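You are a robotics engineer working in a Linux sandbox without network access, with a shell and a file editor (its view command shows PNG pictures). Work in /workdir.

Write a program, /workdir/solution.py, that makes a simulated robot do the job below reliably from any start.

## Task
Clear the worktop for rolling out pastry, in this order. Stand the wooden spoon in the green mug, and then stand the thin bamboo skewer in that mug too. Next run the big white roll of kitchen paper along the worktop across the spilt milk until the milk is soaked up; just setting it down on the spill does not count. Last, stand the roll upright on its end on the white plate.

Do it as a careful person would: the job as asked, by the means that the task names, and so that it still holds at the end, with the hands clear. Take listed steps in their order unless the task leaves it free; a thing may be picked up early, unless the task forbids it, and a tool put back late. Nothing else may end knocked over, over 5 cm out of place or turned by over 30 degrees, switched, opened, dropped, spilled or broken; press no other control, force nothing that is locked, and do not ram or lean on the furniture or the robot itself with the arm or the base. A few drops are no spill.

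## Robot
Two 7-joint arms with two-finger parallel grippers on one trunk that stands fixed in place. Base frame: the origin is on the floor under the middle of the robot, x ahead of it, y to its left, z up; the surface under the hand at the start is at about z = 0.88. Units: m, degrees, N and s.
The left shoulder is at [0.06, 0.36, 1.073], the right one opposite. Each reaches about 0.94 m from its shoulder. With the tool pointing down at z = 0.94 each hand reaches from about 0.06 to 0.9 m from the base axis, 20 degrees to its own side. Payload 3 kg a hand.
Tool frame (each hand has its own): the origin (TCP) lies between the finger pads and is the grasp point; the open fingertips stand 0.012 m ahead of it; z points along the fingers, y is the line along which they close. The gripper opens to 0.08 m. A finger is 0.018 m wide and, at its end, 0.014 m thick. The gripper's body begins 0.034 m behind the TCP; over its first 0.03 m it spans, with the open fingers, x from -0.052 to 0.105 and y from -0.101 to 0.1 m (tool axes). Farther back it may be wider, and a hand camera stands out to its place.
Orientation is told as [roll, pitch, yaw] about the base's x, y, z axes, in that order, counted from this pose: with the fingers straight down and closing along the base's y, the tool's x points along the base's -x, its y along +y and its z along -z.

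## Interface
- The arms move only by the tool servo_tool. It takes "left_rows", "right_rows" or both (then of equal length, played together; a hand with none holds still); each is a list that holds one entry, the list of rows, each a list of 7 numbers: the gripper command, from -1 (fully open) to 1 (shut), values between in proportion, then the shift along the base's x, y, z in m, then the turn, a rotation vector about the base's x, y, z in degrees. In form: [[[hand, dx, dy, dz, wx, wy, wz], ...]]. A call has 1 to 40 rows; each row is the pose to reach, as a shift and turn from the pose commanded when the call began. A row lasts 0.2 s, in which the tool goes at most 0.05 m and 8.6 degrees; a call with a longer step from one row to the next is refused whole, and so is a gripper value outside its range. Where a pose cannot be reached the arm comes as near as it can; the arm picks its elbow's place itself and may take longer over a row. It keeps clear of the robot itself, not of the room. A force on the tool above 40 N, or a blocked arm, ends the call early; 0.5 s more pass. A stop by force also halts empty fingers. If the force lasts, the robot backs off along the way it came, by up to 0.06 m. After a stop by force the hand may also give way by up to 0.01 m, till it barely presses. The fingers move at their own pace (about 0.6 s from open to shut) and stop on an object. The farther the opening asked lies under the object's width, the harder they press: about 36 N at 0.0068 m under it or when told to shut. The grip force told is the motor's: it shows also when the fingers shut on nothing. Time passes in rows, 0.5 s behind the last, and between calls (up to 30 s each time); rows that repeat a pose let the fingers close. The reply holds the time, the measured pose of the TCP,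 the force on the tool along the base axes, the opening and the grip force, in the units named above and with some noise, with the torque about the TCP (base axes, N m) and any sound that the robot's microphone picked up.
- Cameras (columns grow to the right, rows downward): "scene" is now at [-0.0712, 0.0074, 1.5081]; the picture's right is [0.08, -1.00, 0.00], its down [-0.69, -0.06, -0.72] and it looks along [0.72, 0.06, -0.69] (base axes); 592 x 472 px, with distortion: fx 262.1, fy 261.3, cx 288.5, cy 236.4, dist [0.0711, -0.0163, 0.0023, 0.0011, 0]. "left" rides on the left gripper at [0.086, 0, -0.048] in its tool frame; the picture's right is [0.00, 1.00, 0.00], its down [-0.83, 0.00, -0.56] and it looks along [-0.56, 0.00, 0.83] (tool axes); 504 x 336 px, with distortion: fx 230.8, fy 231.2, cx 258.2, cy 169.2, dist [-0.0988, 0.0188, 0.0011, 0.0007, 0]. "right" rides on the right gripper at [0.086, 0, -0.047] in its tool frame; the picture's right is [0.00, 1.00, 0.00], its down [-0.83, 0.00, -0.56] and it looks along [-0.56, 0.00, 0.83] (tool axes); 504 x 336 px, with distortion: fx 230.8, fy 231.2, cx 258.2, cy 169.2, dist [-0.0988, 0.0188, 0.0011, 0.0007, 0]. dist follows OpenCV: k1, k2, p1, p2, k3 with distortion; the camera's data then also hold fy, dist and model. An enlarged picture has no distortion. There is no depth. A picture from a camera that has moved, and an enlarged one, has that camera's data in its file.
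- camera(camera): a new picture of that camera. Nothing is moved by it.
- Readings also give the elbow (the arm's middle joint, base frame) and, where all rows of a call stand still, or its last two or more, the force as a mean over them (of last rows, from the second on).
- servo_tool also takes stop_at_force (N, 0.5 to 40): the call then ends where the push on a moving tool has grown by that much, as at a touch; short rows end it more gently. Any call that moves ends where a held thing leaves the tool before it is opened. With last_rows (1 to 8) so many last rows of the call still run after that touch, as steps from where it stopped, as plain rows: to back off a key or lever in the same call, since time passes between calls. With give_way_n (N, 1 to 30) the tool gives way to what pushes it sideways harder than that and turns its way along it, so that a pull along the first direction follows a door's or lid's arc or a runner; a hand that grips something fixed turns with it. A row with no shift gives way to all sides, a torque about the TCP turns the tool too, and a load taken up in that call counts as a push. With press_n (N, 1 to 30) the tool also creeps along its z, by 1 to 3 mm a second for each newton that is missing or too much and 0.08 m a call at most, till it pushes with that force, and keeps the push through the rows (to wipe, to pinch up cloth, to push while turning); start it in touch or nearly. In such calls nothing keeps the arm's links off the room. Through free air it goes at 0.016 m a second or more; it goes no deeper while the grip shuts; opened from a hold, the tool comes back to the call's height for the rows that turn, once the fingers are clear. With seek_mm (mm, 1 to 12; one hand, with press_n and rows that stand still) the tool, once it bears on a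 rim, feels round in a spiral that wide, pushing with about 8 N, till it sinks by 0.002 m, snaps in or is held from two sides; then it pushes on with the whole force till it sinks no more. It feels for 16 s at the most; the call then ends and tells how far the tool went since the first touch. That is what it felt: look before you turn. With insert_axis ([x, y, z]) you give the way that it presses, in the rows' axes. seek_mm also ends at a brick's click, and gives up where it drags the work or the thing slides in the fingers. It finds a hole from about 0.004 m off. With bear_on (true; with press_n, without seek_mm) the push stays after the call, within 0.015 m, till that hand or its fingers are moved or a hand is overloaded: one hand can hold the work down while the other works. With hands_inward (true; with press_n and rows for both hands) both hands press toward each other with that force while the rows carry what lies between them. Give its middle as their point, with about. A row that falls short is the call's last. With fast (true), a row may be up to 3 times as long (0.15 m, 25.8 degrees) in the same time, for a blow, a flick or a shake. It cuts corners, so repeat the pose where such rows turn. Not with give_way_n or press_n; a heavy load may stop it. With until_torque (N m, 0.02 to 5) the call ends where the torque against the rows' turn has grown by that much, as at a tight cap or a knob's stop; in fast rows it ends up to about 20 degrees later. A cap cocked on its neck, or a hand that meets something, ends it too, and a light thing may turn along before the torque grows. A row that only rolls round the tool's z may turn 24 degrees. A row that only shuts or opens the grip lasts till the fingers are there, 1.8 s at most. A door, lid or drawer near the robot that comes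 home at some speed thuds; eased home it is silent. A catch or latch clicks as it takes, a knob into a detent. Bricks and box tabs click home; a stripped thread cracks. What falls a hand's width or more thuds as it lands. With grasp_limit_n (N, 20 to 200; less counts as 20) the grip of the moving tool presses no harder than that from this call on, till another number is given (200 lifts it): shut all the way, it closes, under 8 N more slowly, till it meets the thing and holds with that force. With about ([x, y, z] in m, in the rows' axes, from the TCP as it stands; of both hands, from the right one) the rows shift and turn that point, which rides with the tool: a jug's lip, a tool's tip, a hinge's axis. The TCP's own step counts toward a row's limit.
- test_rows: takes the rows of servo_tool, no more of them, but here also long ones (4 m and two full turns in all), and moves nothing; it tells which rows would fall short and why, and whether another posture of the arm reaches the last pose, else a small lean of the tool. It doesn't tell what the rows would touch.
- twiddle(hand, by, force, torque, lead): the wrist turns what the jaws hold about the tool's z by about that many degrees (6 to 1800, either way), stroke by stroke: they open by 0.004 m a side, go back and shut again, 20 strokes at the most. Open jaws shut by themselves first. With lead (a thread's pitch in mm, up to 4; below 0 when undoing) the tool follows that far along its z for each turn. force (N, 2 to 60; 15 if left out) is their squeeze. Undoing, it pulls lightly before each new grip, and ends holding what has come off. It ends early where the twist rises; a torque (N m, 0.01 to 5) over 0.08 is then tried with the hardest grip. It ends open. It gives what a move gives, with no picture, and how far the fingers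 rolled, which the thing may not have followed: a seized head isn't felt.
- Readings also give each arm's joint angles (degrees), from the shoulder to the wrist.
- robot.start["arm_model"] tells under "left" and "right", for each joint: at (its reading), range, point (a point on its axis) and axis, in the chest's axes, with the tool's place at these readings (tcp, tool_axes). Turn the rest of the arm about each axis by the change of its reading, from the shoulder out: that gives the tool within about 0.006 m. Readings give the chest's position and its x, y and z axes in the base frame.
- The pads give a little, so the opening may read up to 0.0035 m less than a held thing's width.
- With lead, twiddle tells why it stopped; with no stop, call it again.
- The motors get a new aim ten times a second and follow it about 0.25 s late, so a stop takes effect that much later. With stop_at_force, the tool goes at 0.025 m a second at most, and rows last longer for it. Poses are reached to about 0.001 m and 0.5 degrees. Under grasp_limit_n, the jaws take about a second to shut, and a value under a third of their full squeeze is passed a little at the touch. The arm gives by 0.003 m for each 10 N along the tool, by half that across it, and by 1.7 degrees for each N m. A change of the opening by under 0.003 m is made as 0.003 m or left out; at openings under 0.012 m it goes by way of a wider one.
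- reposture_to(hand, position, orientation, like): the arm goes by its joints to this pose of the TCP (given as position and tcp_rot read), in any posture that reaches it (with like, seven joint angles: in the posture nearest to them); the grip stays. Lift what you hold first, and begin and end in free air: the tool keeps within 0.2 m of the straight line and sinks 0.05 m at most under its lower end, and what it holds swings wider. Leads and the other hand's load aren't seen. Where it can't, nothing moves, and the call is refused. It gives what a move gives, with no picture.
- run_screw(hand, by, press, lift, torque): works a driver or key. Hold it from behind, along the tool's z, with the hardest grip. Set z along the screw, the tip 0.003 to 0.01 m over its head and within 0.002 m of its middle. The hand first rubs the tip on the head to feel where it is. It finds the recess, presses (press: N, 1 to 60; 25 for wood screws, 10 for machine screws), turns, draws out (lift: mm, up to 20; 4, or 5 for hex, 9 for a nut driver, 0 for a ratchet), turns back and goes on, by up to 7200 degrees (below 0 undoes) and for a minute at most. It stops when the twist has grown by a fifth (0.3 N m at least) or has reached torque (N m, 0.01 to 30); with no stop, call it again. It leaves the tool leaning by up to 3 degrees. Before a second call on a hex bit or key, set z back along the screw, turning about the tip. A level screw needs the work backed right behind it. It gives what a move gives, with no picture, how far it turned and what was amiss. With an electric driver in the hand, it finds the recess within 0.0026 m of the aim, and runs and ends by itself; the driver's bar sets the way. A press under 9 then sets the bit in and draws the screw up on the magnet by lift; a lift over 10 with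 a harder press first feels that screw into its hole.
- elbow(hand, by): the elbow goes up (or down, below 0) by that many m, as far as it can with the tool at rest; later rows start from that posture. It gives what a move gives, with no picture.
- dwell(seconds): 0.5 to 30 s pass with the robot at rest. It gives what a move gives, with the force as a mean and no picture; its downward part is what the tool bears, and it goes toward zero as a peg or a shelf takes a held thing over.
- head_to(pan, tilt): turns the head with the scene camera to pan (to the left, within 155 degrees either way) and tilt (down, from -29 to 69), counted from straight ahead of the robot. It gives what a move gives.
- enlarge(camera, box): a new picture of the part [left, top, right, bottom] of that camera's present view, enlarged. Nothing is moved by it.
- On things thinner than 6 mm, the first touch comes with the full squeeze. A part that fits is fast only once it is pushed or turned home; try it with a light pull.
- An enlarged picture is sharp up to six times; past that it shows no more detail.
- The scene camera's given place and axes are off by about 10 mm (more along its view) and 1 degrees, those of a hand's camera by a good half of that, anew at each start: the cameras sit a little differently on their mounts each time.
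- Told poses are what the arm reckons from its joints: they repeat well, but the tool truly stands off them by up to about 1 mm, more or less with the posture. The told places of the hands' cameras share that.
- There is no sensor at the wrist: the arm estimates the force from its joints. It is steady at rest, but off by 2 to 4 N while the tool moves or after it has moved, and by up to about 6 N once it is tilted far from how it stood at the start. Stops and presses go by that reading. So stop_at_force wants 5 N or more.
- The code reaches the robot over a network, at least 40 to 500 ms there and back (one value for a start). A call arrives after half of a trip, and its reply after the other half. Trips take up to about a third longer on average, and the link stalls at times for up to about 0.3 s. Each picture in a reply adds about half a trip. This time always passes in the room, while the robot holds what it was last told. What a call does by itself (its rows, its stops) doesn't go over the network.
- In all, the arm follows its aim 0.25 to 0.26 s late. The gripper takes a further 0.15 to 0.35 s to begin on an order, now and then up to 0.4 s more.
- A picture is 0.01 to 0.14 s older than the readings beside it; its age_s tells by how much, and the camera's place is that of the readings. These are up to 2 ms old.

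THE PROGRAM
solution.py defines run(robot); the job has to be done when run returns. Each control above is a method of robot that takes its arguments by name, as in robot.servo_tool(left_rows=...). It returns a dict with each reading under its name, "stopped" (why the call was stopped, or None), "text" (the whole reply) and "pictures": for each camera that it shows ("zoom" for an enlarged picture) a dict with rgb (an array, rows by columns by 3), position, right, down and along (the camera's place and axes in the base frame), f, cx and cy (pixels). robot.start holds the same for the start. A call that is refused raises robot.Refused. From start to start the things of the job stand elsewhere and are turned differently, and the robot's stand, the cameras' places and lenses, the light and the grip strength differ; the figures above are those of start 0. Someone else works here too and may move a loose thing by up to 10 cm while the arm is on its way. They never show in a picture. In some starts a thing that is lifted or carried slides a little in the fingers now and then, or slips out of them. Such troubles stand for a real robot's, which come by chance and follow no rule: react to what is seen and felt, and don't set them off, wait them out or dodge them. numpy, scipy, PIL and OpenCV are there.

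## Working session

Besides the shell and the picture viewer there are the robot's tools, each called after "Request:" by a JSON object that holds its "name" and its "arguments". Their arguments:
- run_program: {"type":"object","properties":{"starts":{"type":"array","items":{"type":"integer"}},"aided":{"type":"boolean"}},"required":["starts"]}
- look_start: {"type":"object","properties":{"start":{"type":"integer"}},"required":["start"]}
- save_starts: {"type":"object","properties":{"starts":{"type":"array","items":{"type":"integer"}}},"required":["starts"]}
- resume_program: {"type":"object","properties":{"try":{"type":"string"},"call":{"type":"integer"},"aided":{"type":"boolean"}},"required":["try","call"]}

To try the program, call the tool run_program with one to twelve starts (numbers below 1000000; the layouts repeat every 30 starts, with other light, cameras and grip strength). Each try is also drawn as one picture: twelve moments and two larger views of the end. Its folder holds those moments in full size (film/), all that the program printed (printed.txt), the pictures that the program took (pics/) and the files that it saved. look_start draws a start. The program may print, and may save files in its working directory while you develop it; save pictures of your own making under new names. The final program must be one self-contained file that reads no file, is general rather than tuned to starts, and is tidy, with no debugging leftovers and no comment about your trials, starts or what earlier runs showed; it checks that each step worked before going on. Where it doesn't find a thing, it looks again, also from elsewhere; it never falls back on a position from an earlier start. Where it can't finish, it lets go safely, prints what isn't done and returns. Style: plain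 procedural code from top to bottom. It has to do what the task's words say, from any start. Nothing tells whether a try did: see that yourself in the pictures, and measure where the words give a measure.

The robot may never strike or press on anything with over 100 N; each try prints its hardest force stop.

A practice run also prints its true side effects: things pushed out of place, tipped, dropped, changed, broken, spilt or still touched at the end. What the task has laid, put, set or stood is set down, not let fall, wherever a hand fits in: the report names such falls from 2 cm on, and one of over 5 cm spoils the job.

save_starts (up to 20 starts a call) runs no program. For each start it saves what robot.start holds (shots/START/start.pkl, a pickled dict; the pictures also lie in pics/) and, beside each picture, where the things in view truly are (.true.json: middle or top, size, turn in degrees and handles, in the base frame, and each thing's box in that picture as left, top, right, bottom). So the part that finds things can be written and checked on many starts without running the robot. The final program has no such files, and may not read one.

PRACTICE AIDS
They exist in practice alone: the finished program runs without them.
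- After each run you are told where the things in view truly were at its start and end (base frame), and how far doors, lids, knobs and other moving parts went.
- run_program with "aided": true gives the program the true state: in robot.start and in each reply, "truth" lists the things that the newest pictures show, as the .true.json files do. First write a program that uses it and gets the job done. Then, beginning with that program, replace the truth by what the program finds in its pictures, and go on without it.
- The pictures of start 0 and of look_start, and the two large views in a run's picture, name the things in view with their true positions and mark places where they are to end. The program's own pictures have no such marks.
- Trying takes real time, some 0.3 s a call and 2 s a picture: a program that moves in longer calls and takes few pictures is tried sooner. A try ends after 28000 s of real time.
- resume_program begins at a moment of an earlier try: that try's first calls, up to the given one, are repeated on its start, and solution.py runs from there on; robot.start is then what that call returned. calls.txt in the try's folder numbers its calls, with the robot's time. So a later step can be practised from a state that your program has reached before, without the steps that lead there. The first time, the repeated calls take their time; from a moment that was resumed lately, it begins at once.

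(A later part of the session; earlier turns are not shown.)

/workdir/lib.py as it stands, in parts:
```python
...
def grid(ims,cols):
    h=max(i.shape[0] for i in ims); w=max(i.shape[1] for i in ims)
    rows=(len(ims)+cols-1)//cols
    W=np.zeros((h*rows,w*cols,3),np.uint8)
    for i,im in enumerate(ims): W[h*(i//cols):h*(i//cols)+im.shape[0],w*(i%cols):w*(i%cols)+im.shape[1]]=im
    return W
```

Request:
{"name": "run_program", "arguments": {"starts": [71,78,79,80,81,82,83,84,85,86,87,89]}}

```text
start 71: the program ran to its end; ended at 297 s after 175 calls; force stops 0; side effects: none; picture: runs/015_start71/film.png
truly, at the start (base frame, m): wooden spoon middle [0.661, 0.372, 0.888], turned -101.0 degrees; mug middle [0.789, 0.015, 0.927], turned -121.0 degrees; bamboo skewer middle [0.661, 0.195, 0.882], turned -2.0 degrees; kitchen roll middle [0.692, -0.133, 0.995], turned 92.0 degrees; side plate middle [0.594, -0.323, 0.89], turned -174.0 degrees; teaspoon middle [0.8, 0.26, 0.887], turned -82.0 degrees
truly, at the end (base frame, m): wooden spoon middle [0.82, -0.017, 1.012], turned 115.0 degrees; mug middle [0.789, 0.015, 0.927], turned -121.0 degrees; bamboo skewer middle [0.798, -0.004, 0.976], turned 134.0 degrees; kitchen roll middle [0.592, -0.322, 1.001], turned 95.0 degrees; side plate middle [0.594, -0.323, 0.89], turned -174.0 degrees; whisk middle [0.785, 0.51, 0.907], turned -87.0 degrees; oven door middle [0.997, -0.512, 1.023], turned to -0.0 degrees (shut 0.0, open 88.0); teaspoon middle [0.8, 0.26, 0.887], turned -82.0 degrees
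truly, parts that move: oven door turns from 0 (shut) to 88 (open) degrees: -0 at the start, -0 to -0 on the way, -0 at the end; baking cupboard drawer slides from 0 (shut) to 475 (open) mm: 0 at the start, 0 to 0 on the way, 0 at the end; top tool cabinet drawer slides from 0 (shut) to 475 (open) mm: 0 at the start, 0 to 0 on the way, 0 at the end
The job is done.

start 78: the program ran to its end; ended at 288 s after 165 calls; force stops 0; side effects: none; picture: runs/015_start78/film.png
truly, at the start (base frame, m): wooden spoon middle [0.696, 0.312, 0.888], turned 90.0 degrees; mug middle [0.888, -0.01, 0.927], turned -89.0 degrees; bamboo skewer middle [0.598, 0.41, 0.882], turned 66.0 degrees; kitchen roll middle [0.605, -0.112, 0.995], turned 28.0 degrees; side plate middle [0.69, -0.35, 0.89], turned -90.0 degrees; teaspoon middle [0.85, 0.26, 0.887], turned -82.0 degrees; loaf tin middle [0.955, -0.195, 0.915], turned 2.0 degrees
truly, at the end (base frame, m): wooden spoon middle [0.91, -0.039, 1.012], turned 114.0 degrees; mug middle [0.888, -0.01, 0.927], turned -89.0 degrees; bamboo skewer middle [0.888, -0.025, 0.973], turned 121.0 degrees; kitchen roll middle [0.692, -0.35, 1.001], turned 27.0 degrees; side plate middle [0.69, -0.35, 0.89], turned -90.0 degrees; whisk middle [0.835, 0.51, 0.907], turned -87.0 degrees
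truly, parts that move: baking cupboard drawer slides from 0 (shut) to 475 (open) mm: 0 at the start, 0 to 0 on the way, 0 at the end; oven door turns from 0 (shut) to 88 (open) degrees: -0 at the start, -0 to -0 on the way, -0 at the end
The job is done.

start 79: the program ran to its end; ended at 366 s after 184 calls; force stops 0; side effects: none; picture: runs/015_start79/film.png
truly, at the start (base frame, m): wooden spoon middle [0.75, 0.42, 0.888], turned -90.0 degrees; mug middle [0.818, 0.102, 0.927], turned 15.0 degrees; bamboo skewer middle [0.648, 0.467, 0.882], turned 119.0 degrees; kitchen roll middle [0.677, -0.125, 0.995], turned 1.0 degrees; side plate middle [0.69, -0.3, 0.89], turned -90.0 degrees
truly, at the end (base frame, m): wooden spoon middle [0.826, 0.051, 1.012], turned 121.0 degrees; mug middle [0.817, 0.102, 0.927], turned 17.0 degrees; bamboo skewer middle [0.806, 0.063, 0.978], turned 147.0 degrees; kitchen roll middle [0.689, -0.298, 1.001], turned 2.0 degrees; side plate middle [0.69, -0.3, 0.89], turned -90.0 degrees; oven glove middle [0.657, -0.569, 0.894], turned -86.0 degrees; whisk middle [0.835, 0.56, 0.907], turned -87.0 degrees
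truly, parts that move: baking cupboard drawer slides from 0 (shut) to 475 (open) mm: 0 at the start, 0 to 0 on the way, 0 at the end; top tool cabinet drawer slides from 0 (shut) to 475 (open) mm: 0 at the start, 0 to 0 on the way, 0 at the end; oven door turns from 0 (shut) to 88 (open) degrees: -0 at the start, -0 to -0 on the way, -0 at the end
The job is done.

start 80: the program ran to its end; ended at 709 s after 495 calls; force stops 0; side effects: none; picture: runs/015_start80/film.png
truly, at the start (base frame, m): wooden spoon middle [0.699, 0.305, 0.888], turned -81.0 degrees; mug middle [0.84, 0.152, 0.927], turned -90.0 degrees; bamboo skewer middle [0.592, 0.375, 0.882], turned 72.0 degrees; kitchen roll middle [0.732, -0.085, 0.995], turned -113.0 degrees; side plate middle [0.627, -0.279, 0.89], turned -180.0 degrees
truly, at the end (base frame, m): wooden spoon middle [0.873, 0.13, 1.012], turned 128.0 degrees; mug middle [0.84, 0.152, 0.927], turned -90.0 degrees; bamboo skewer middle [0.851, 0.138, 0.979], turned 158.0 degrees; kitchen roll middle [0.626, -0.28, 1.001], turned -113.0 degrees; side plate middle [0.627, -0.279, 0.89], turned -180.0 degrees; oven glove middle [0.656, -0.569, 0.894], turned -86.0 degrees; whisk middle [0.835, 0.56, 0.907], turned -87.0 degrees
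truly, parts that move: baking cupboard drawer slides from 0 (shut) to 475 (open) mm: 0 at the start, 0 to 0 on the way, 0 at the end; top tool cabinet drawer slides from 0 (shut) to 475 (open) mm: 0 at the start, 0 to 0 on the way, 0 at the end
The job is done.

start 81: the program ran to its end; ended at 304 s after 185 calls; force stops 0; side effects: none; picture: runs/015_start81/film.png
truly, at the start (base frame, m): wooden spoon middle [0.648, 0.399, 0.888], turned 84.0 degrees; mug middle [0.79, 0.186, 0.927], turned -5.0 degrees; bamboo skewer middle [0.573, 0.378, 0.882], turned 89.0 degrees; kitchen roll middle [0.668, -0.017, 0.995], turned -101.0 degrees; side plate middle [0.637, -0.227, 0.89], turned -3.0 degrees
truly, at the end (base frame, m): wooden spoon middle [0.803, 0.145, 1.012], turned 129.0 degrees; mug middle [0.788, 0.186, 0.927], turned -2.0 degrees; bamboo skewer middle [0.78, 0.153, 0.978], turned 153.0 degrees; kitchen roll middle [0.638, -0.227, 1.001], turned -101.0 degrees; side plate middle [0.637, -0.227, 0.89], turned -3.0 degrees; oven glove middle [0.606, -0.519, 0.894], turned -86.0 degrees; teaspoon middle [0.8, 0.36, 0.887], turned -82.0 degrees; oven door middle [0.997, -0.412, 1.023], turned to -0.0 degrees (shut 0.0, open 88.0); whisk middle [0.785, 0.61, 0.907], turned -87.0 degrees
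truly, parts that move: oven door turns from 0 (shut) to 88 (open) degrees: -0 at the start, -0 to -0 on the way, -0 at the end; baking cupboard drawer slides from 0 (shut) to 475 (open) mm: 0 at the start, 0 to 0 on the way, 0 at the end
The job is done.

start 82: the program ran to its end; ended at 274 s after 160 calls; force stops 0; side effects: none; picture: runs/015_start82/film.png
truly, at the start (base frame, m): wooden spoon middle [0.685, 0.457, 0.888], turned -89.0 degrees; mug middle [0.781, -0.023, 0.927], turned 147.0 degrees; bamboo skewer middle [0.624, 0.235, 0.882], turned -81.0 degrees; kitchen roll middle [0.614, -0.118, 0.995], turned -175.0 degrees; side plate middle [0.604, -0.315, 0.89], turned -82.0 degrees
truly, at the end (base frame, m): wooden spoon middle [0.815, -0.08, 1.012], turned 112.0 degrees; mug middle [0.781, -0.023, 0.927], turned 147.0 degrees; bamboo skewer middle [0.793, -0.065, 0.975], turned 124.0 degrees; kitchen roll middle [0.603, -0.315, 1.001], turned -174.0 degrees; side plate middle [0.604, -0.315, 0.89], turned -82.0 degrees; whisk middle [0.785, 0.51, 0.907], turned -87.0 degrees; oven door middle [0.997, -0.512, 1.023], turned to -0.0 degrees (shut 0.0, open 88.0); teaspoon middle [0.8, 0.26, 0.887], turned -82.0 degrees
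truly, parts that move: oven door turns from 0 (shut) to 88 (open) degrees: -0 at the start, -0 to -0 on the way, -0 at the end; top tool cabinet drawer slides from 0 (shut) to 475 (open) mm: 0 at the start, 0 to 0 on the way, 0 at the end; second tool cabinet drawer slides from 0 (shut) to 475 (open) mm: 0 at the start, 0 to 0 on the way, 0 at the end; baking cupboard drawer slides from 0 (shut) to 475 (open) mm: 0 at the start, 0 to 0 on the way, 0 at the end
Not done: keep the skewer standing in the mug

start 83: the program ran to its end; ended at 292 s after 166 calls; force stops 0; side effects: none; picture: runs/015_start83/film.png
truly, at the start (base frame, m): wooden spoon middle [0.598, 0.62, 0.888], turned -132.0 degrees; mug middle [0.769, 0.115, 0.927], turned -71.0 degrees; bamboo skewer middle [0.624, 0.264, 0.882], turned -83.0 degrees; kitchen roll middle [0.666, -0.061, 0.995], turned -68.0 degrees; side plate middle [0.64, -0.3, 0.89], turned -90.0 degrees; teaspoon middle [0.8, 0.31, 0.887], turned -82.0 degrees
truly, at the end (base frame, m): wooden spoon middle [0.786, 0.085, 1.012], turned 119.0 degrees; mug middle [0.769, 0.115, 0.927], turned -71.0 degrees; bamboo skewer middle [0.766, 0.098, 0.978], turned 142.0 degrees; kitchen roll middle [0.639, -0.299, 1.001], turned -68.0 degrees; side plate middle [0.64, -0.3, 0.89], turned -90.0 degrees; whisk middle [0.785, 0.56, 0.907], turned -87.0 degrees; teaspoon middle [0.8, 0.31, 0.887], turned -82.0 degrees; oven door middle [0.997, -0.462, 1.023], turned to -0.0 degrees (shut 0.0, open 88.0); oven glove middle [0.606, -0.569, 0.894], turned -86.0 degrees
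truly, parts that move: oven door turns from 0 (shut) to 88 (open) degrees: -0 at the start, -0 to -0 on the way, -0 at the end; top tool cabinet drawer slides from 0 (shut) to 475 (open) mm: 0 at the start, 0 to 0 on the way, 0 at the end; second tool cabinet drawer slides from 0 (shut) to 475 (open) mm: 0 at the start, 0 to 0 on the way, 0 at the end; kitchen scale tare button slides from 0 (shut) to 2 (open) mm: -0 at the start, -0 to -0 on the way, -0 at the end; baking cupboard drawer slides from 0 (shut) to 475 (open) mm: 0 at the start, 0 to 0 on the way, 0 at the end
The job is done.

start 84: the program ran to its end; ended at 275 s after 158 calls; force stops 0; side effects: none; picture: runs/015_start84/film.png
truly, at the start (base frame, m): wooden spoon middle [0.605, 0.322, 0.888], turned -69.0 degrees; mug middle [0.806, 0.082, 0.927], turned 82.0 degrees; bamboo skewer middle [0.696, 0.297, 0.882], turned 97.0 degrees; kitchen roll middle [0.649, -0.166, 0.995], turned 5.0 degrees; side plate middle [0.69, -0.35, 0.89], turned -90.0 degrees; teaspoon middle [0.85, 0.26, 0.887], turned -82.0 degrees
truly, at the end (base frame, m): wooden spoon middle [0.827, 0.018, 1.012], turned 118.0 degrees; mug middle [0.806, 0.082, 0.927], turned 82.0 degrees; bamboo skewer middle [0.811, 0.03, 0.983], turned 150.0 degrees; kitchen roll middle [0.691, -0.351, 1.001], turned 6.0 degrees; side plate middle [0.69, -0.35, 0.89], turned -90.0 degrees; whisk middle [0.835, 0.51, 0.907], turned -87.0 degrees
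truly, parts that move: baking cupboard drawer slides from 0 (shut) to 475 (open) mm: 0 at the start, 0 to 0 on the way, 0 at the end; oven door turns from 0 (shut) to 88 (open) degrees: -0 at the start, -0 to -0 on the way, -0 at the end
The job is done.

start 85: the program ran to its end; ended at 299 s after 170 calls; force stops 0; side effects: none; picture: runs/015_start85/film.png
truly, at the start (base frame, m): wooden spoon middle [0.721, 0.32, 0.888], turned 102.0 degrees; mug middle [0.812, 0.064, 0.927], turned -60.0 degrees; bamboo skewer middle [0.628, 0.337, 0.882], turned -77.0 degrees; kitchen roll middle [0.703, -0.127, 0.995], turned 146.0 degrees; side plate middle [0.696, -0.341, 0.89], turned -179.0 degrees
truly, at the end (base frame, m): wooden spoon middle [0.83, 0.035, 1.012], turned 120.0 degrees; mug middle [0.812, 0.064, 0.927], turned -60.0 degrees; bamboo skewer middle [0.808, 0.046, 0.977], turned 143.0 degrees; kitchen roll middle [0.695, -0.34, 1.001], turned 146.0 degrees; side plate middle [0.696, -0.341, 0.89], turned -179.0 degrees; whisk middle [0.835, 0.51, 0.907], turned -87.0 degrees
truly, parts that move: baking cupboard drawer slides from 0 (shut) to 475 (open) mm: 0 at the start, 0 to 0 on the way, 0 at the end; oven door turns from 0 (shut) to 88 (open) degrees: -0 at the start, -0 to -0 on the way, -0 at the end
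The job is done.

start 86: the program ran to its end; ended at 301 s after 180 calls; force stops 1, the hardest at 40 N; side effects: none; picture: runs/015_start86/film.png
truly, at the start (base frame, m): wooden spoon middle [0.669, 0.328, 0.888], turned -93.0 degrees; mug middle [0.779, 0.098, 0.927], turned -167.0 degrees; bamboo skewer middle [0.564, 0.328, 0.882], turned -61.0 degrees; kitchen roll middle [0.623, -0.123, 0.995], turned 173.0 degrees; side plate middle [0.64, -0.3, 0.89], turned -90.0 degrees; teaspoon middle [0.8, 0.31, 0.887], turned -82.0 degrees; loaf tin middle [0.905, -0.145, 0.915], turned 2.0 degrees
truly, at the end (base frame, m): wooden spoon middle [0.821, 0.056, 1.012], turned 120.0 degrees; mug middle [0.778, 0.098, 0.927], turned -167.0 degrees; bamboo skewer middle [0.799, 0.068, 0.976], turned 137.0 degrees; kitchen roll middle [0.64, -0.298, 1.001], turned 172.0 degrees; side plate middle [0.64, -0.3, 0.89], turned -90.0 degrees; whisk middle [0.785, 0.56, 0.907], turned -87.0 degrees; teaspoon middle [0.8, 0.31, 0.887], turned -82.0 degrees; oven door middle [0.997, -0.462, 1.023], turned to -0.0 degrees (shut 0.0, open 88.0); oven glove middle [0.606, -0.569, 0.894], turned -86.0 degrees
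truly, parts that move: oven door turns from 0 (shut) to 88 (open) degrees: -0 at the start, -0 to -0 on the way, -0 at the end; baking cupboard drawer slides from 0 (shut) to 475 (open) mm: 0 at the start, 0 to 0 on the way, 0 at the end
The job is done.

start 87: the program ran to its end; ended at 251 s after 154 calls; force stops 0; side effects: none; picture: runs/015_start87/film.png
truly, at the start (base frame, m): wooden spoon middle [0.733, 0.448, 0.888], turned 85.0 degrees; mug middle [0.817, 0.151, 0.927], turned 89.0 degrees; bamboo skewer middle [0.659, 0.436, 0.882], turned 105.0 degrees; kitchen roll middle [0.703, -0.079, 0.995], turned -68.0 degrees; side plate middle [0.659, -0.274, 0.89], turned -93.0 degrees
truly, at the end (base frame, m): wooden spoon middle [0.844, 0.089, 1.012], turned 122.0 degrees; mug middle [0.817, 0.151, 0.927], turned 89.0 degrees; bamboo skewer middle [0.815, 0.091, 0.984], turned 95.0 degrees; kitchen roll middle [0.66, -0.274, 1.001], turned -66.0 degrees; side plate middle [0.659, -0.274, 0.89], turned -93.0 degrees; oven glove middle [0.657, -0.569, 0.894], turned -86.0 degrees; whisk middle [0.835, 0.56, 0.907], turned -87.0 degrees
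truly, parts that move: baking cupboard drawer slides from 0 (shut) to 475 (open) mm: 0 at the start, 0 to 0 on the way, 0 at the end
The job is done.

start 89: the program ran to its end; ended at 328 s after 209 calls; force stops 0; side effects: none; picture: runs/015_start89/film.png
truly, at the start (base frame, m): wooden spoon middle [0.559, 0.415, 0.888], turned 75.0 degrees; mug middle [0.775, 0.12, 0.927], turned 112.0 degrees; bamboo skewer middle [0.58, 0.2, 0.882], turned -163.0 degrees; kitchen roll middle [0.575, -0.074, 0.995], turned -29.0 degrees; side plate middle [0.635, -0.277, 0.89], turned 90.0 degrees
truly, at the end (base frame, m): wooden spoon middle [0.806, 0.058, 1.012], turned 118.0 degrees; mug middle [0.775, 0.12, 0.927], turned 112.0 degrees; bamboo skewer middle [0.785, 0.069, 0.978], turned -53.0 degrees; kitchen roll middle [0.635, -0.279, 1.001], turned -31.0 degrees; side plate middle [0.635, -0.277, 0.89], turned 90.0 degrees; whisk middle [0.785, 0.56, 0.907], turned -87.0 degrees; teaspoon middle [0.8, 0.31, 0.887], turned -82.0 degrees; oven door middle [0.997, -0.462, 1.023], turned to -0.0 degrees (shut 0.0, open 88.0); oven glove middle [0.606, -0.569, 0.894], turned -86.0 degrees
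truly, parts that move: oven door turns from 0 (shut) to 88 (open) degrees: -0 at the start, -0 to -0 on the way, -0 at the end; baking cupboard drawer slides from 0 (shut) to 475 (open) mm: 0 at the start, 0 to 0 on the way, 0 at the end
The job is done.
```

```bash
cd /workdir && ./sm 015 30
```

```text
== 71: 191.5 sk [-0.0141 0.1171 0.2477]|255.4 milk 0 unseen 0|292.4 sk [-0.0029 -0. 0.0315]|292.4 stands skewer None|
== 78: 180.5 sk [-0.0003 0.2778 0.4392]|245.5 milk 0 unseen 0|283.8 sk [-0.0118 -0. 0.0562]|283.8 stands skewer None|
== 79: 193.7 sk [-0.0444 0.0244 0.2443]|264.7 milk 3 unseen 0|315.1 milk 0 unseen 0|358.0 sk [-0.0409 -0.0042 0.2572]|
== 80: 151.7 attempt skewer True False|193.8 attempt skewer False False|245.3 attempt skewer True False|310.0 attempt skewer True False|373.1 attempt skewer True False|437.0 attempt skewer True False|502.0 attempt skewer True False|580.3 sk [-0.0912 0.0725 0.2596]|638.3 milk 5 unseen 0|674.0 milk 0 unseen 0|707.2 sk [-0.0775 -0.0022 0.3098]|
== 81: 79.3 attempt spoon False False|206.4 sk [-0. 0.1364 0.2101]|267.5 milk 0 unseen 0|301.4 sk [-0.0495 -0.0083 0.1984]|
== 82: 170.2 sk [-0.0099 0.2195 0.5355]|234.9 milk 0 unseen 0|270.2 sk [-0.0108 0. 0.0399]|270.2 stands skewer None|
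== 83: 135.7 low look None (np.float64(0.165),False)|187.2 sk [-0.0021 0.0962 0.1625]|249.6 milk 1 unseen 0|288.5 sk [-0.0038 -0.0001 0.1744]|
== 84: 171.0 sk [-0. 0.3254 0.45 ]|235.2 milk 0 unseen 0|271.2 sk [-0.0006 0.2941 0.4556]|
== 85: 187.6 sk [-0. 0.0559 0.1547]|256.3 milk 0 unseen 0|294.1 sk [-0.0048 -0. 0.1055]|294.1 stands skewer None|
== 86: 146.2 DROP|146.2 attempt skewer False False|165.9 passed its limit|198.7 sk [-0.0075 0.0392 0.1538]|262.7 milk 1 unseen 0|297.9 sk [-0.0007 -0. 0.0163]|297.9 stands skewer None|
== 87: 146.5 DROP|146.5 attempt skewer True False|150.4 sk [-0.4502 0.2465 0.9772]|214.6 milk 0 unseen 0|248.9 sk [-0.3941 0.2346 0.6991]|
== 89: 159.2 held skewer None|159.2 attempt skewer True False|229.2 sk [-0.0002 0.1518 0.4839]|292.4 milk 0 unseen 0|326.3 sk [-0.0202 -0. 0.0823]|326.3 stands skewer None|
```

View /workdir/runs/015_start80/film.png

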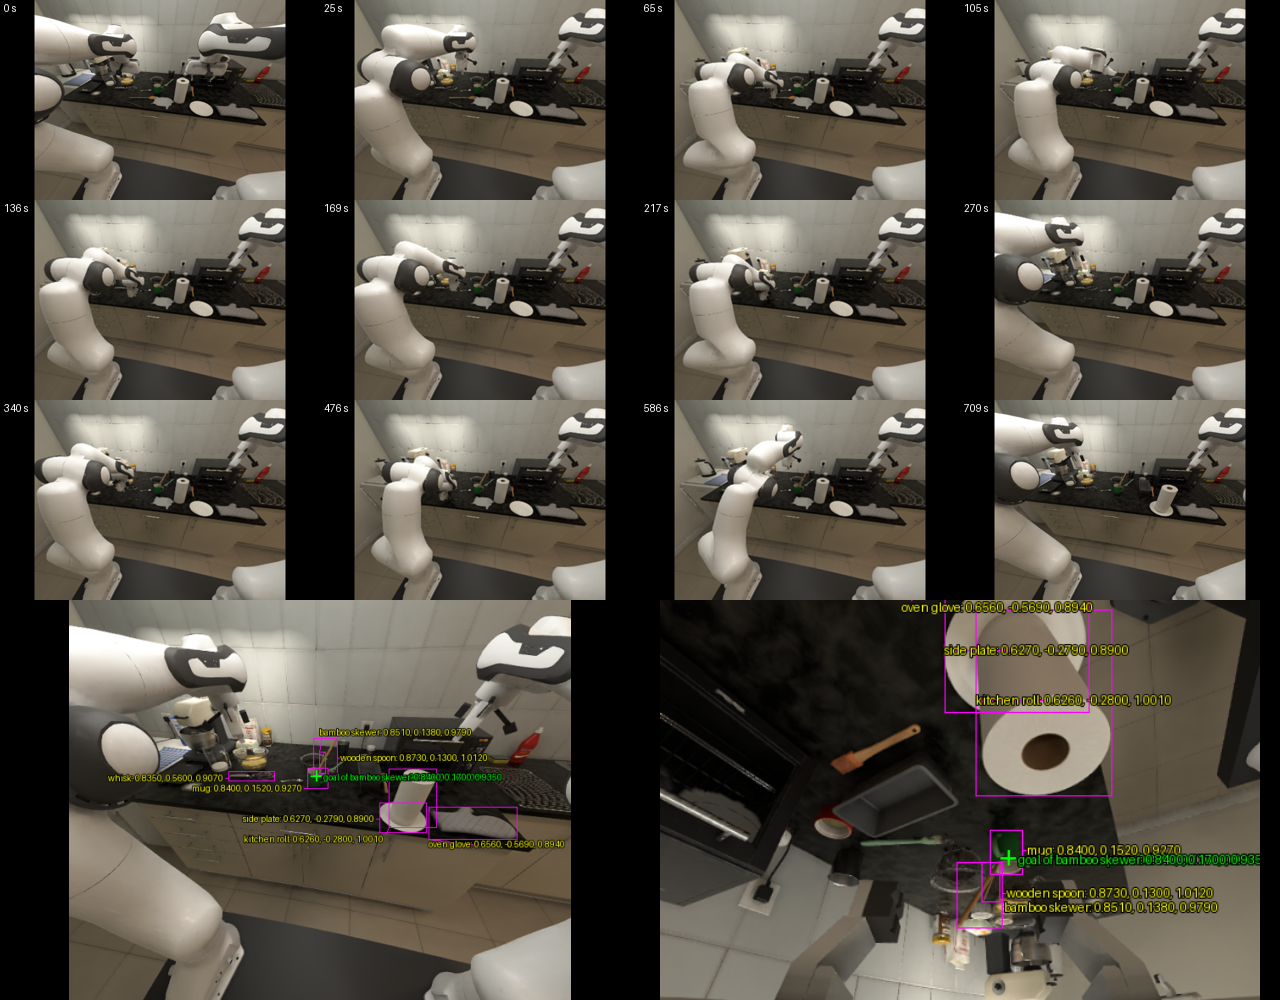

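```bash
cd /workdir && ./lg 015 80 110 315 | cut -c1-200 | head -70
```

```text
114.3 DONE stand the spoon in the mug
122.4 lying skewer [[0.5609 0.2808 0.882 ] [0.6221 0.4702 0.882 ]]
125.1 low look [[0.56 0.2778 0.882 ] [0.6209 0.4672 0.882 ]] (np.float64(0.165),0)
128.7 l [0.5716,0.3131,0.8925] [-0.1,0.0,72.0] F [-0.1,1.1,1.6] op 0.036 0.0 q [4,11,1,135,0,34,77] stopped in row 7 (left hand): FORCE 
140.3 locate mug [0.8405 0.1694 0.975 ] 0.2
140.3 held skewer (([-0.168 ,-0. , 0.0101]),([ 1. , 0. ,-0.0009]))
144.3 locate mug [0.8407 0.1693 0.975 ] 0.2
144.3 held skewer (([-0.187 ,-0. , 0.0107]),([1. ,0. ,0.0047]))
146.1 locate mug [0.8407 0.1692 0.975 ] 0.2
146.1 held skewer (([-0.1674,-0. , 0.0109]),([1. ,0. ,0.0025]))
147.9 locate mug [0.8406 0.1693 0.975 ] 0.1
147.9 held skewer (([-0.1871,-0. , 0.0111]),([ 1. , 0. ,-0.0023]))
149.9 locate mug [0.8407 0.1693 0.975 ] 0.1
149.9 held skewer (([-0.1674,-0. , 0.0108]),([1. ,0. ,0.0044]))
151.7 locate mug [0.8406 0.1693 0.975 ] 0.1
151.7 held skewer (([-0.1865, 0. , 0.0109]),([ 1. ,-0. , 0.0031]))
151.7 attempt skewer True False
176.5 lying skewer [[0.6668 0.3093 0.882 ] [0.6682 0.5083 0.882 ]]
185.0 lying skewer [[0.6672 0.3112 0.882 ] [0.6682 0.5102 0.882 ]]
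187.7 low look [[0.6678 0.3073 0.882 ] [0.6674 0.5063 0.882 ]] (np.float64(0.165),0)
190.9 l [0.6665,0.3443,0.8946] [0.4,-0.2,89.9] F [-0.2,1.1,3.2] op 0.0357 0.2 q [-3,23,5,114,-3,43,94] stopped in row 5 (left hand): FORCE 
193.8 attempt skewer False False
205.0 lying skewer [[0.6675 0.31 0.882 ] [0.6685 0.509 0.882 ]]
210.6 lying skewer [[0.6684 0.3069 0.882 ] [0.6687 0.5059 0.882 ]]
213.4 low look [[0.668 0.31 0.882 ] [0.6687 0.509 0.882 ]] (np.float64(0.165),False)
217.0 l [0.6689,0.4715,0.8924] [0.0,-0.4,-90.4] F [-1.2,1.8,2.0] op 0.036 0.0 q [-10,25,-1,112,1,43,-102] stopped in row 7 (left hand): FORCE 
234.0 locate mug [0.8405 0.1694 0.975 ] 0.2
234.0 held skewer (([-0.1664, 0. , 0.0107]),([ 1. ,-0. ,-0.0044]))
237.9 locate mug [0.8407 0.1694 0.975 ] 0.2
237.9 held skewer (([-0.1815, 0. , 0.0127]),([ 0.9999,-0. ,-0.0129]))
239.7 locate mug [0.8407 0.1692 0.975 ] 0.1
239.7 held skewer (([-0.1647,-0. , 0.0118]),([ 1. , 0. ,-0.0048]))
241.5 locate mug [0.8408 0.1693 0.975 ] 0.1
241.5 held skewer (([-0.1863, 0. , 0.013 ]),([ 0.9999,-0. ,-0.0151]))
243.2 locate mug [0.8407 0.1693 0.975 ] 0.1
243.2 held skewer (([-0.1652,-0. , 0.0128]),([ 0.9999, 0. ,-0.0147]))
245.3 locate mug [0.8409 0.1694 0.975 ] 0.2
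245.3 held skewer (([-0.1863, 0. , 0.0121]),([ 1. ,-0. ,-0.0068]))
245.3 attempt skewer True False
270.2 lying skewer [[0.6661 0.3088 0.882 ] [0.6673 0.5078 0.882 ]]
275.2 lying skewer [[0.6661 0.3051 0.882 ] [0.6675 0.504 0.882 ]]
277.9 low look [[0.6667 0.3085 0.882 ] [0.6676 0.5075 0.882 ]] (np.float64(0.165),False)
281.5 l [0.6679,0.4702,0.8922] [-0.1,0.0,-90.4] F [-0.2,2.4,4.9] op 0.0357 0.1 q [-5,25,-6,112,4,43,-103] stopped in row 7 (left hand): FORCE 
298.6 locate mug [0.8406 0.1694 0.975 ] 0.3
298.6 held skewer (([-0.1664,-0. , 0.0101]),([ 1. , 0. ,-0.0018]))
302.8 locate mug [0.8407 0.1692 0.975 ] 0.1
302.8 held skewer (([-0.1824,-0. , 0.0111]),([ 1. , 0. ,-0.0025]))
304.6 locate mug [0.8407 0.1693 0.975 ] 0.1
304.6 held skewer (([-0.1654,-0. , 0.0109]),([ 1. , 0. ,-0.0051]))
306.4 locate mug [0.8408 0.1693 0.975 ] 0.1
306.4 held skewer (([-0.1864,-0. , 0.011 ]),([ 1. , 0. ,-0.003]))
308.2 locate mug [0.8407 0.1693 0.975 ] 0.1
308.2 held skewer (([-0.1664, 0. , 0.0109]),([ 1. ,-0. ,-0.0035]))
310.0 locate mug [0.8408 0.1693 0.975 ] 0.1
310.0 held skewer (([-0.1874, 0. , 0.0111]),([ 1. ,-0. ,-0.0024]))
310.0 attempt skewer True False
```

```bash
cd /workdir && echo 86; ./lg 015 86 125 172 all | cut -c1-220; echo 87; ./lg 015 87 130 152 all | cut -c1-220; echo 89; ./lg 015 89 135 170 | cut -c1-200
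```

```text
86
125.4 l [0.5325,0.3849,0.9994] [0.0,0.4,-61.0] F [0.2,0.2,0.2] op 0.0361 0.0 q [1,-7,-4,138,-1,49,-63] 
125.4 lying skewer [[0.6124 0.2402 0.882 ] [0.5164 0.4145 0.882 ]]
128.3 l [0.533,0.3847,0.9156] [-0.2,0.0,-61.0] F [1.3,-0.2,0.7] op 0.0361 0.1 q [1,2,-4,142,0,36,-64] 
128.3 low look [[0.4938 0.1815 0.882 ] [0.4932 0.3805 0.882 ]] (np.float64(0.165),False)
130.6 l [0.5325,0.3846,1.0002] [-0.1,-0.1,-61.5] F [0.1,-0.3,-0.1] op 0.0361 0.0 q [1,-7,-4,138,0,49,-64] 
130.6 lying skewer [[0.613 0.2395 0.882 ] [0.5168 0.4137 0.882 ]]
133.5 l [0.5332,0.3839,0.9146] [0.3,-0.3,-61.0] F [0.8,-0.4,-0.4] op 0.0361 0.1 q [1,2,-4,142,0,35,-64] 
133.5 low look [[0.6109 0.2428 0.882 ] [0.515 0.4171 0.882 ]] (np.float64(0.165),False)
135.4 l [0.5335,0.384,0.9003] [0.1,0.4,-61.0] F [1.4,-2.0,1.0] op 0.0361 0.0 q [1,4,-4,142,0,34,-64] 
137.3 l [0.5333,0.3842,0.8923] [0.0,-0.1,-61.0] F [1.2,-1.4,0.3] op 0.0361 0.1 q [1,5,-4,142,1,32,-64] stopped in row 6 (left hand): FORCE 
140.8 l [0.5334,0.3842,0.8924] [-0.1,-0.1,-61.0] F [0.6,-1.3,0.5] op 0.0028 20.3 q [1,5,-4,142,1,32,-65] 
142.8 l [0.5328,0.3842,0.9119] [0.0,-0.1,-61.0] F [1.6,-0.8,0.9] op 0.0028 20.0 q [1,3,-4,142,0,35,-64] 
146.2 l [0.5489,0.4633,0.9521] [-0.1,0.1,-18.0] F [-0.2,1.2,1.2] op 0.0 30.9 q [-2,2,-10,136,0,43,-30] stopped in row 15 (left hand): the held thing left the tool 
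146.2 attempt skewer False False
147.8 l [0.5493,0.4632,0.9522] [-0.1,0.1,-18.1] F [-0.7,1.0,1.5] op 0.04 0.0 q [-2,2,-10,136,0,43,-30] 
150.3 l [0.5487,0.463,1.072] [-0.1,0.1,-18.1] F [1.7,-0.9,0.0] op 0.04 0.0 q [-2,-8,-10,128,-2,60,-29] 
153.7 l [0.6007,0.42,1.2402] [0.0,-10.0,-60.0] F [0.7,-0.5,-0.7] op 0.04 0.1 q [2,-6,-11,101,8,81,-70] 
153.7 lying skewer [[0.7011 0.4054 0.882 ] [0.5203 0.4886 0.882 ]]
155.8 l [0.6006,0.4201,1.2401] [0.0,-10.0,-59.9] F [0.8,-0.5,-0.5] op 0.0361 0.0 q [2,-6,-11,101,8,81,-70] 
159.4 l [0.551,0.4747,1.0] [0.0,0.0,-24.9] F [0.6,1.5,1.1] op 0.0361 0.0 q [-2,-2,-12,133,-1,50,-38] 
159.4 lying skewer [[0.703 0.4058 0.882 ] [0.5218 0.488 0.882 ]]
162.3 l [0.5527,0.4737,0.915] [0.1,-0.1,-24.5] F [2.0,-0.9,2.2] op 0.0361 0.1 q [-2,7,-11,136,2,37,-39] 
162.3 low look [[0.6997 0.4073 0.882 ] [0.5185 0.4895 0.882 ]] (np.float64(0.165),False)
164.2 l [0.5525,0.4739,0.9001] [0.1,-0.1,-24.5] F [-0.4,-0.8,0.2] op 0.0361 0.0 q [-2,9,-11,136,3,35,-40] 
165.9 l [0.553,0.4741,0.8925] [-0.1,0.2,-24.1] F [0.4,-0.9,2.5] op 0.0358 0.1 q [-2,10,-11,136,3,35,-39] stopped in row 6 (left hand): the force on the tool passed its limit at 40 N (the readings are from after
168.6 l [0.553,0.4741,0.8926] [-0.1,0.2,-24.1] F [0.9,-0.4,1.8] op 0.0028 19.5 q [-2,10,-11,136,3,35,-39] 
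170.1 l [0.5528,0.4742,0.912] [-0.1,0.2,-24.1] F [0.5,-1.4,-0.3] op 0.0028 19.2 q [-2,7,-11,136,2,37,-39] 
87
130.6 l [0.6753,0.3741,0.8924] [0.0,-0.2,104.5] F [-0.9,1.0,2.1] op 0.0027 20.4 q [8,25,-9,113,6,43,100] 
131.9 l [0.6755,0.373,0.9127] [0.0,-0.2,104.5] F [-1.4,2.0,-0.6] op 0.0027 20.6 q [8,23,-10,112,5,45,100] 
133.9 l [0.668,0.3656,0.9506] [0.0,0.2,91.0] F [1.0,1.1,1.0] op 0.0027 20.3 q [7,18,-8,113,4,49,88] 
138.4 l [0.668,0.3658,1.0709] [-85.3,90.0,38.2] F [-1.8,4.2,2.5] op 0.0027 20.3 q [-18,12,0,125,101,80,41] 
138.4 locate mug [0.817 0.133 0.975] 0.2
138.4 held skewer (([-0.168, 0. , 0.011]),([1. ,0. ,0.0022]))
142.5 l [0.7888,0.1288,1.1771] [-112.4,89.5,10.8] F [-1.9,5.1,4.8] op 0.0027 20.4 q [0,21,12,98,112,50,52] 
142.5 locate mug [0.8174 0.133 0.975 ] 0.4
142.5 held skewer (([-0.1673, 0. , 0.0108]),([ 1. ,-0. , 0.0035]))
144.3 l [0.7894,0.13,1.1623] [-28.0,90.0,95.2] F [-0.2,3.3,3.9] op 0.0027 20.0 q [0,22,12,98,112,51,51] 
146.5 l [0.7894,0.1297,1.1242] [163.3,89.6,-73.5] F [-3.0,3.8,4.2] op 0.0 5.5 q [-1,25,12,99,115,53,46] stopped in row 9 (left hand): the held thing left the tool 
146.5 attempt skewer True False
148.1 l [0.7894,0.1297,1.1243] [162.5,89.5,-74.3] F [-2.9,3.9,4.3] op 0.04 0.1 q [-1,25,12,99,115,53,46] 
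150.4 l [0.7292,0.2215,1.133] [163.5,89.5,-73.3] F [-1.1,3.2,3.2] op 0.04 0.1 q [-8,13,9,116,111,63,46] 
150.4 locate mug [0.8177 0.1334 0.975 ] 0.4
150.4 standing spoon [0.6849 0.9871 0.9998]
150.4 standing skewer [-0.4502 0.2465 0.9772]
150.4 stands skewer [[ 0.002 0.03 0.884 ] [-0.009 -0.0822 1.0492]]
89
136.6 l [0.5562,0.1247,0.8924] [0.0,-0.1,25.3] F [0.7,0.2,0.8] op 0.0364 0.0 q [2,17,23,127,-11,38,58] stopped in row 7 (left hand): FORCE 
151.1 locate mug [0.7815 0.1019 0.975 ] 0.2
151.1 held skewer (([-0.1687, 0. , 0.0137]),([ 1. ,-0. ,-0.0037]))
155.7 locate mug [0.7815 0.1017 0.975 ] 0.1
155.7 held skewer (([-0.1883,-0. , 0.0127]),([ 1. , 0. ,-0.0034]))
157.4 locate mug [0.7815 0.1016 0.975 ] 0.1
157.4 held skewer (([-0.2087,-0. , 0.0138]),([ 1. ,-0. ,-0.0071]))
159.2 locate mug [0.7814 0.1016 0.975 ] 0.0
159.2 held skewer None
159.2 attempt skewer True False
```

```bash
cd /workdir && cat mont.py lib.py | head -60; grep -n "enlarge" runs/015_start80/calls.txt | sed -n 1,40p | cut -c1-150; ls runs/015_start80/pics | head -5
```

```text
import sys,glob,cv2,numpy as np
from lib import grid
d=sys.argv[1]; cols=int(sys.argv[2]); W=int(sys.argv[3]); ims=[]
for n in sys.argv[4:]:
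    for f in sorted(glob.glob(f'{d}/pics/{n}*.png') or glob.glob(f'{d}/{n}*.png')):
        im=cv2.imread(f); s=min(W/im.shape[1],W*.8/im.shape[0]); im=cv2.resize(im,None,fx=s,fy=s,interpolation=cv2.INTER_AREA); cv2.putText(im,f.split('/')[-1][:-4],(3,14),0,.5,(0,255,255),1); ims.append(im)
cv2.imwrite('/tmp/m.png',grid(ims,cols))
import numpy as np, cv2, pickle, json
def project(p,P):
    P=np.asarray(P,float); d=P-p['position']
    z=d@p['along']; x=d@p['right']/z; y=d@p['down']/z
    if 'dist' in p and p['dist'] is not None:
        k1,k2,p1,p2,k3=p['dist']; r2=x*x+y*y; s=1+k1*r2+k2*r2**2+k3*r2**3
        x,y=x*s+2*p1*x*y+p2*(r2+2*x*x), y*s+p1*(r2+2*y*y)+2*p2*x*y
    return np.stack([p['cx']+p['f']*x,p['cy']+p.get('fy',p['f'])*y],-1)
def top(p,x0=.45,x1=1.15,y0=-.55,y1=.8,res=.002,z=.88):
    xs=np.arange(x1,x0,-res); ys=np.arange(y1,y0,-res)
    X,Y=np.meshgrid(xs,ys,indexing='ij')
    uv=project(p,np.stack([X,Y,np.full_like(X,z)],-1)).astype(np.float32)
    return cv2.remap(p['rgb'],uv[...,0],uv[...,1],cv2.INTER_LINEAR)
def load(s): return pickle.load(open(f'/workdir/shots/{s}/start.pkl','rb'))
def truth(s):
    T={}
    for c in ('scene','left','right'):
        for t in json.load(open(f'/workdir/shots/{s}/pics/000_{c}.true.json'))['things']: T[t['name']]=t
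    return T
def loadpic(path):
    p=json.load(open(path[:-4]+'.json')); p={k:(np.array(v) if isinstance(v,list) else v) for k,v in p.items()}
    p['rgb']=cv2.imread(path)[...,::-1].copy(); return p
def save(n,im): cv2.imwrite(n,im[...,::-1])
def grid(ims,cols):
    h=max(i.shape[0] for i in ims); w=max(i.shape[1] for i in ims)
    rows=(len(ims)+cols-1)//cols
    W=np.zeros((h*rows,w*cols,3),np.uint8)
    for i,im in enumerate(ims): W[h*(i//cols):h*(i//cols)+im.shape[0],w*(i%cols):w*(i%cols)+im.shape[1]]=im
    return W
1:1 0.1 s enlarge
2:2 0.1 s enlarge
28:28 62.3 s enlarge
38:38 84.5 s enlarge
40:40 84.7 s enlarge
42:42 88.1 s enlarge
44:44 88.3 s enlarge
47:47 92.6 s enlarge
54:54 104.6 s enlarge
57:57 104.9 s enlarge
64:64 122.5 s enlarge
73:73 140.4 s enlarge
75:75 140.6 s enlarge
77:77 144.4 s enlarge
79:79 144.6 s enlarge
81:81 146.2 s enlarge
83:83 146.4 s enlarge
85:85 148.2 s enlarge
87:87 148.4 s enlarge
89:89 150.0 s enlarge
91:91 150.2 s enlarge
93:93 151.8 s enlarge
95:95 151.9 s enlarge
105:105 176.6 s enlarge
110:110 185.2 s enlarge
121:121 205.1 s enlarge
125:125 210.8 s enlarge
135:135 234.0 s enlarge
137:137 234.2 s enlarge
139:139 238.0 s enlarge
141:141 238.2 s enlarge
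143:143 239.8 s enlarge
145:145 239.9 s enlarge
147:147 241.5 s enlarge
149:149 241.7 s enlarge
151:151 243.3 s enlarge
153:153 243.5 s enlarge
155:155 245.4 s enlarge
157:157 245.6 s enlarge
167:167 270.4 s enlarge
000_left.json
000_left.png
000_right.json
000_right.png
000_scene.json
```

```bash
cd /workdir && ls runs/015_start80/pics | grep png | sed -n 20,75p | tr '\n' ' '; echo; grep -n "enlarge" runs/015_start89/calls.txt | awk '$2>150 && $2<161' | tr '\n' ' '; ls runs/015_start89/pics | grep png | grep zoom | tr '\n' ' '
```

```text
050_right.png 051_zoom.png 053_zoom.png 054_right.png 055_zoom.png 059_zoom.png 060_right.png 068_zoom.png 069_left.png 070_right.png 071_zoom.png 079_left.png 080_zoom.png 082_left.png 091_zoom.png 092_right.png 093_zoom.png 096_zoom.png 097_right.png 098_zoom.png 100_zoom.png 101_right.png 102_zoom.png 104_zoom.png 105_right.png 106_zoom.png 108_zoom.png 109_right.png 110_zoom.png 112_zoom.png 113_right.png 114_zoom.png 126_left.png 127_zoom.png 132_left.png 133_zoom.png 135_left.png 145_left.png 146_zoom.png 149_left.png 150_zoom.png 152_left.png 162_zoom.png 163_right.png 164_zoom.png 166_zoom.png 167_right.png 168_zoom.png 170_zoom.png 171_right.png 172_zoom.png 175_zoom.png 176_right.png 177_zoom.png 179_zoom.png 180_right.png 
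81:81 151.1 s enlarge 83:83 151.3 s enlarge 85:85 155.7 s enlarge 87:87 155.9 s enlarge 89:89 157.5 s enlarge 91:91 157.7 s enlarge 93:93 159.4 s enlarge 95:95 159.6 s enlarge 001_zoom.png 002_zoom.png 037_zoom.png 049_zoom.png 051_zoom.png 053_zoom.png 055_zoom.png 059_zoom.png 068_zoom.png 071_zoom.png 079_zoom.png 084_zoom.png 088_zoom.png 100_zoom.png 102_zoom.png 104_zoom.png 106_zoom.png 108_zoom.png 110_zoom.png 113_zoom.png 115_zoom.png 128_zoom.png 134_zoom.png 144_zoom.png 146_zoom.png 149_zoom.png 151_zoom.png 153_zoom.png 155_zoom.png 158_zoom.png 164_zoom.png 167_zoom.png 171_zoom.png 174_zoom.png 178_zoom.png 184_zoom.png 202_zoom.png 205_zoom.png 212_zoom.png 219_zoom.png 227_zoom.png 229_zoom.png 232_zoom.png 235_zoom.png 236_zoom.png 239_zoom.png 240_zoom.png 241_zoom.png 
```

```bash
cd /workdir && python3 mont.py runs/015_start80 4 400 093_zoom 098_zoom 102_zoom 097_right && cp /tmp/m.png /tmp/m1.png && python3 mont.py runs/015_start89 4 400 106_zoom 110_zoom 115_zoom 114_right && python3 -c "
import cv2,numpy as np
from lib import grid
cv2.imwrite('/tmp/m.png',grid([cv2.imread('/tmp/m1.png'),cv2.imread('/tmp/m.png')],1))"
```

```text
(no output)
```

View /tmp/m.png

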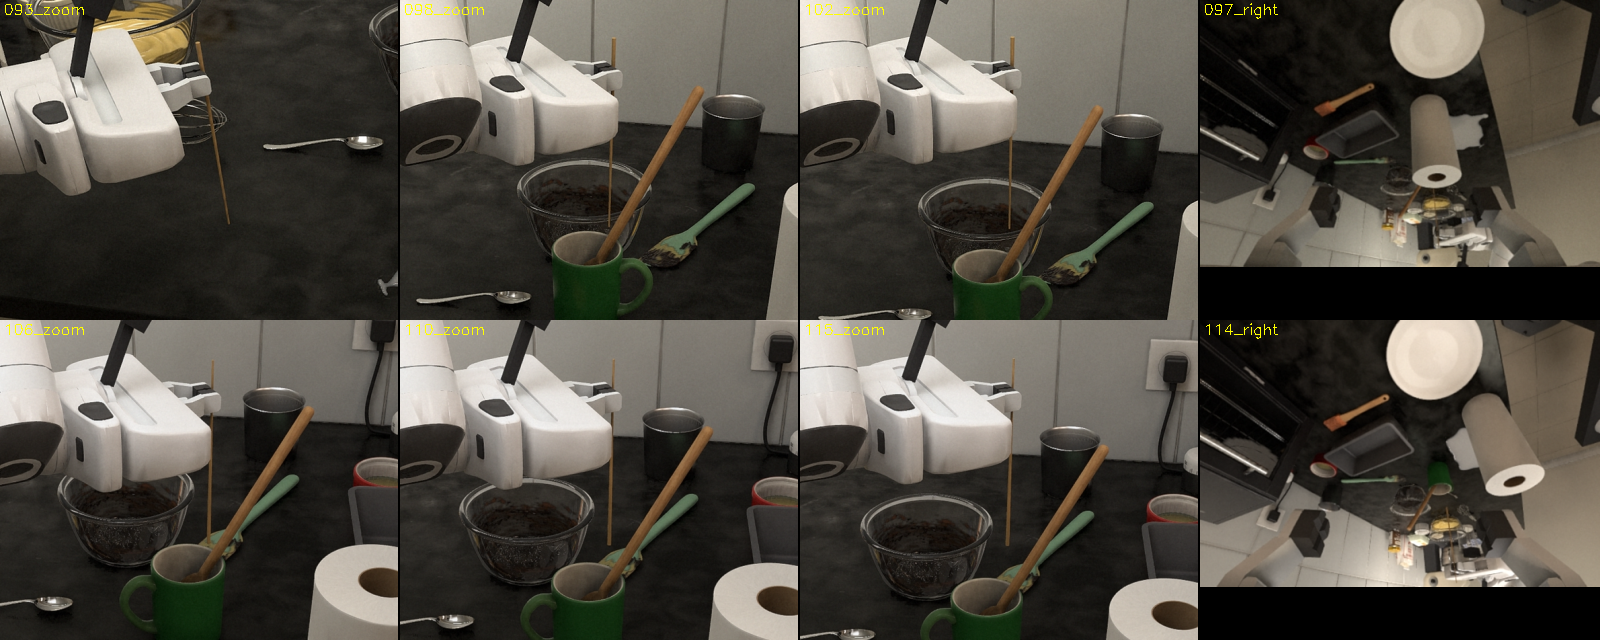

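```bash
cd /workdir && cat runs/015_start80/pics/098_zoom.json; echo; sed -n 70,82p runs/015_start80/calls.txt; grep -n "held" runs/015_start80/log.txt | head -5
```

```text
{"position": [-0.0687, 0.0176, 1.515], "right": [0.1828, -0.9831, 0.0], "down": [-0.6281, -0.1168, -0.7693], "along": [0.7563, 0.1407, -0.6389], "f": 1387.3, "cx": 273.6, "cy": 594.0, "age_s": 0.109}
70 133.1 s servo_tool
71 135.7 s servo_tool
72 140.3 s servo_tool
73 140.4 s enlarge
74 140.5 s camera
75 140.6 s enlarge
76 144.3 s servo_tool
77 144.4 s enlarge
78 144.5 s camera
79 144.6 s enlarge
80 146.1 s servo_tool
81 146.2 s enlarge
82 146.2 s camera
28:84.4 held spoon (array([-0.2191,  0.    ,  0.004 ]), array([ 1.    , -0.    ,  0.0087]))
31:88.1 held spoon (array([-0.2241, -0.    ,  0.0032]), array([0.9998, 0.    , 0.0176]))
61:140.3 held skewer (array([-0.168 , -0.    ,  0.0101]), array([ 1.    ,  0.    , -0.0009]))
64:144.3 held skewer (array([-0.187 , -0.    ,  0.0107]), array([1.    , 0.    , 0.0047]))
67:146.1 held skewer (array([-0.1674, -0.    ,  0.0109]), array([1.    , 0.    , 0.0025]))
```

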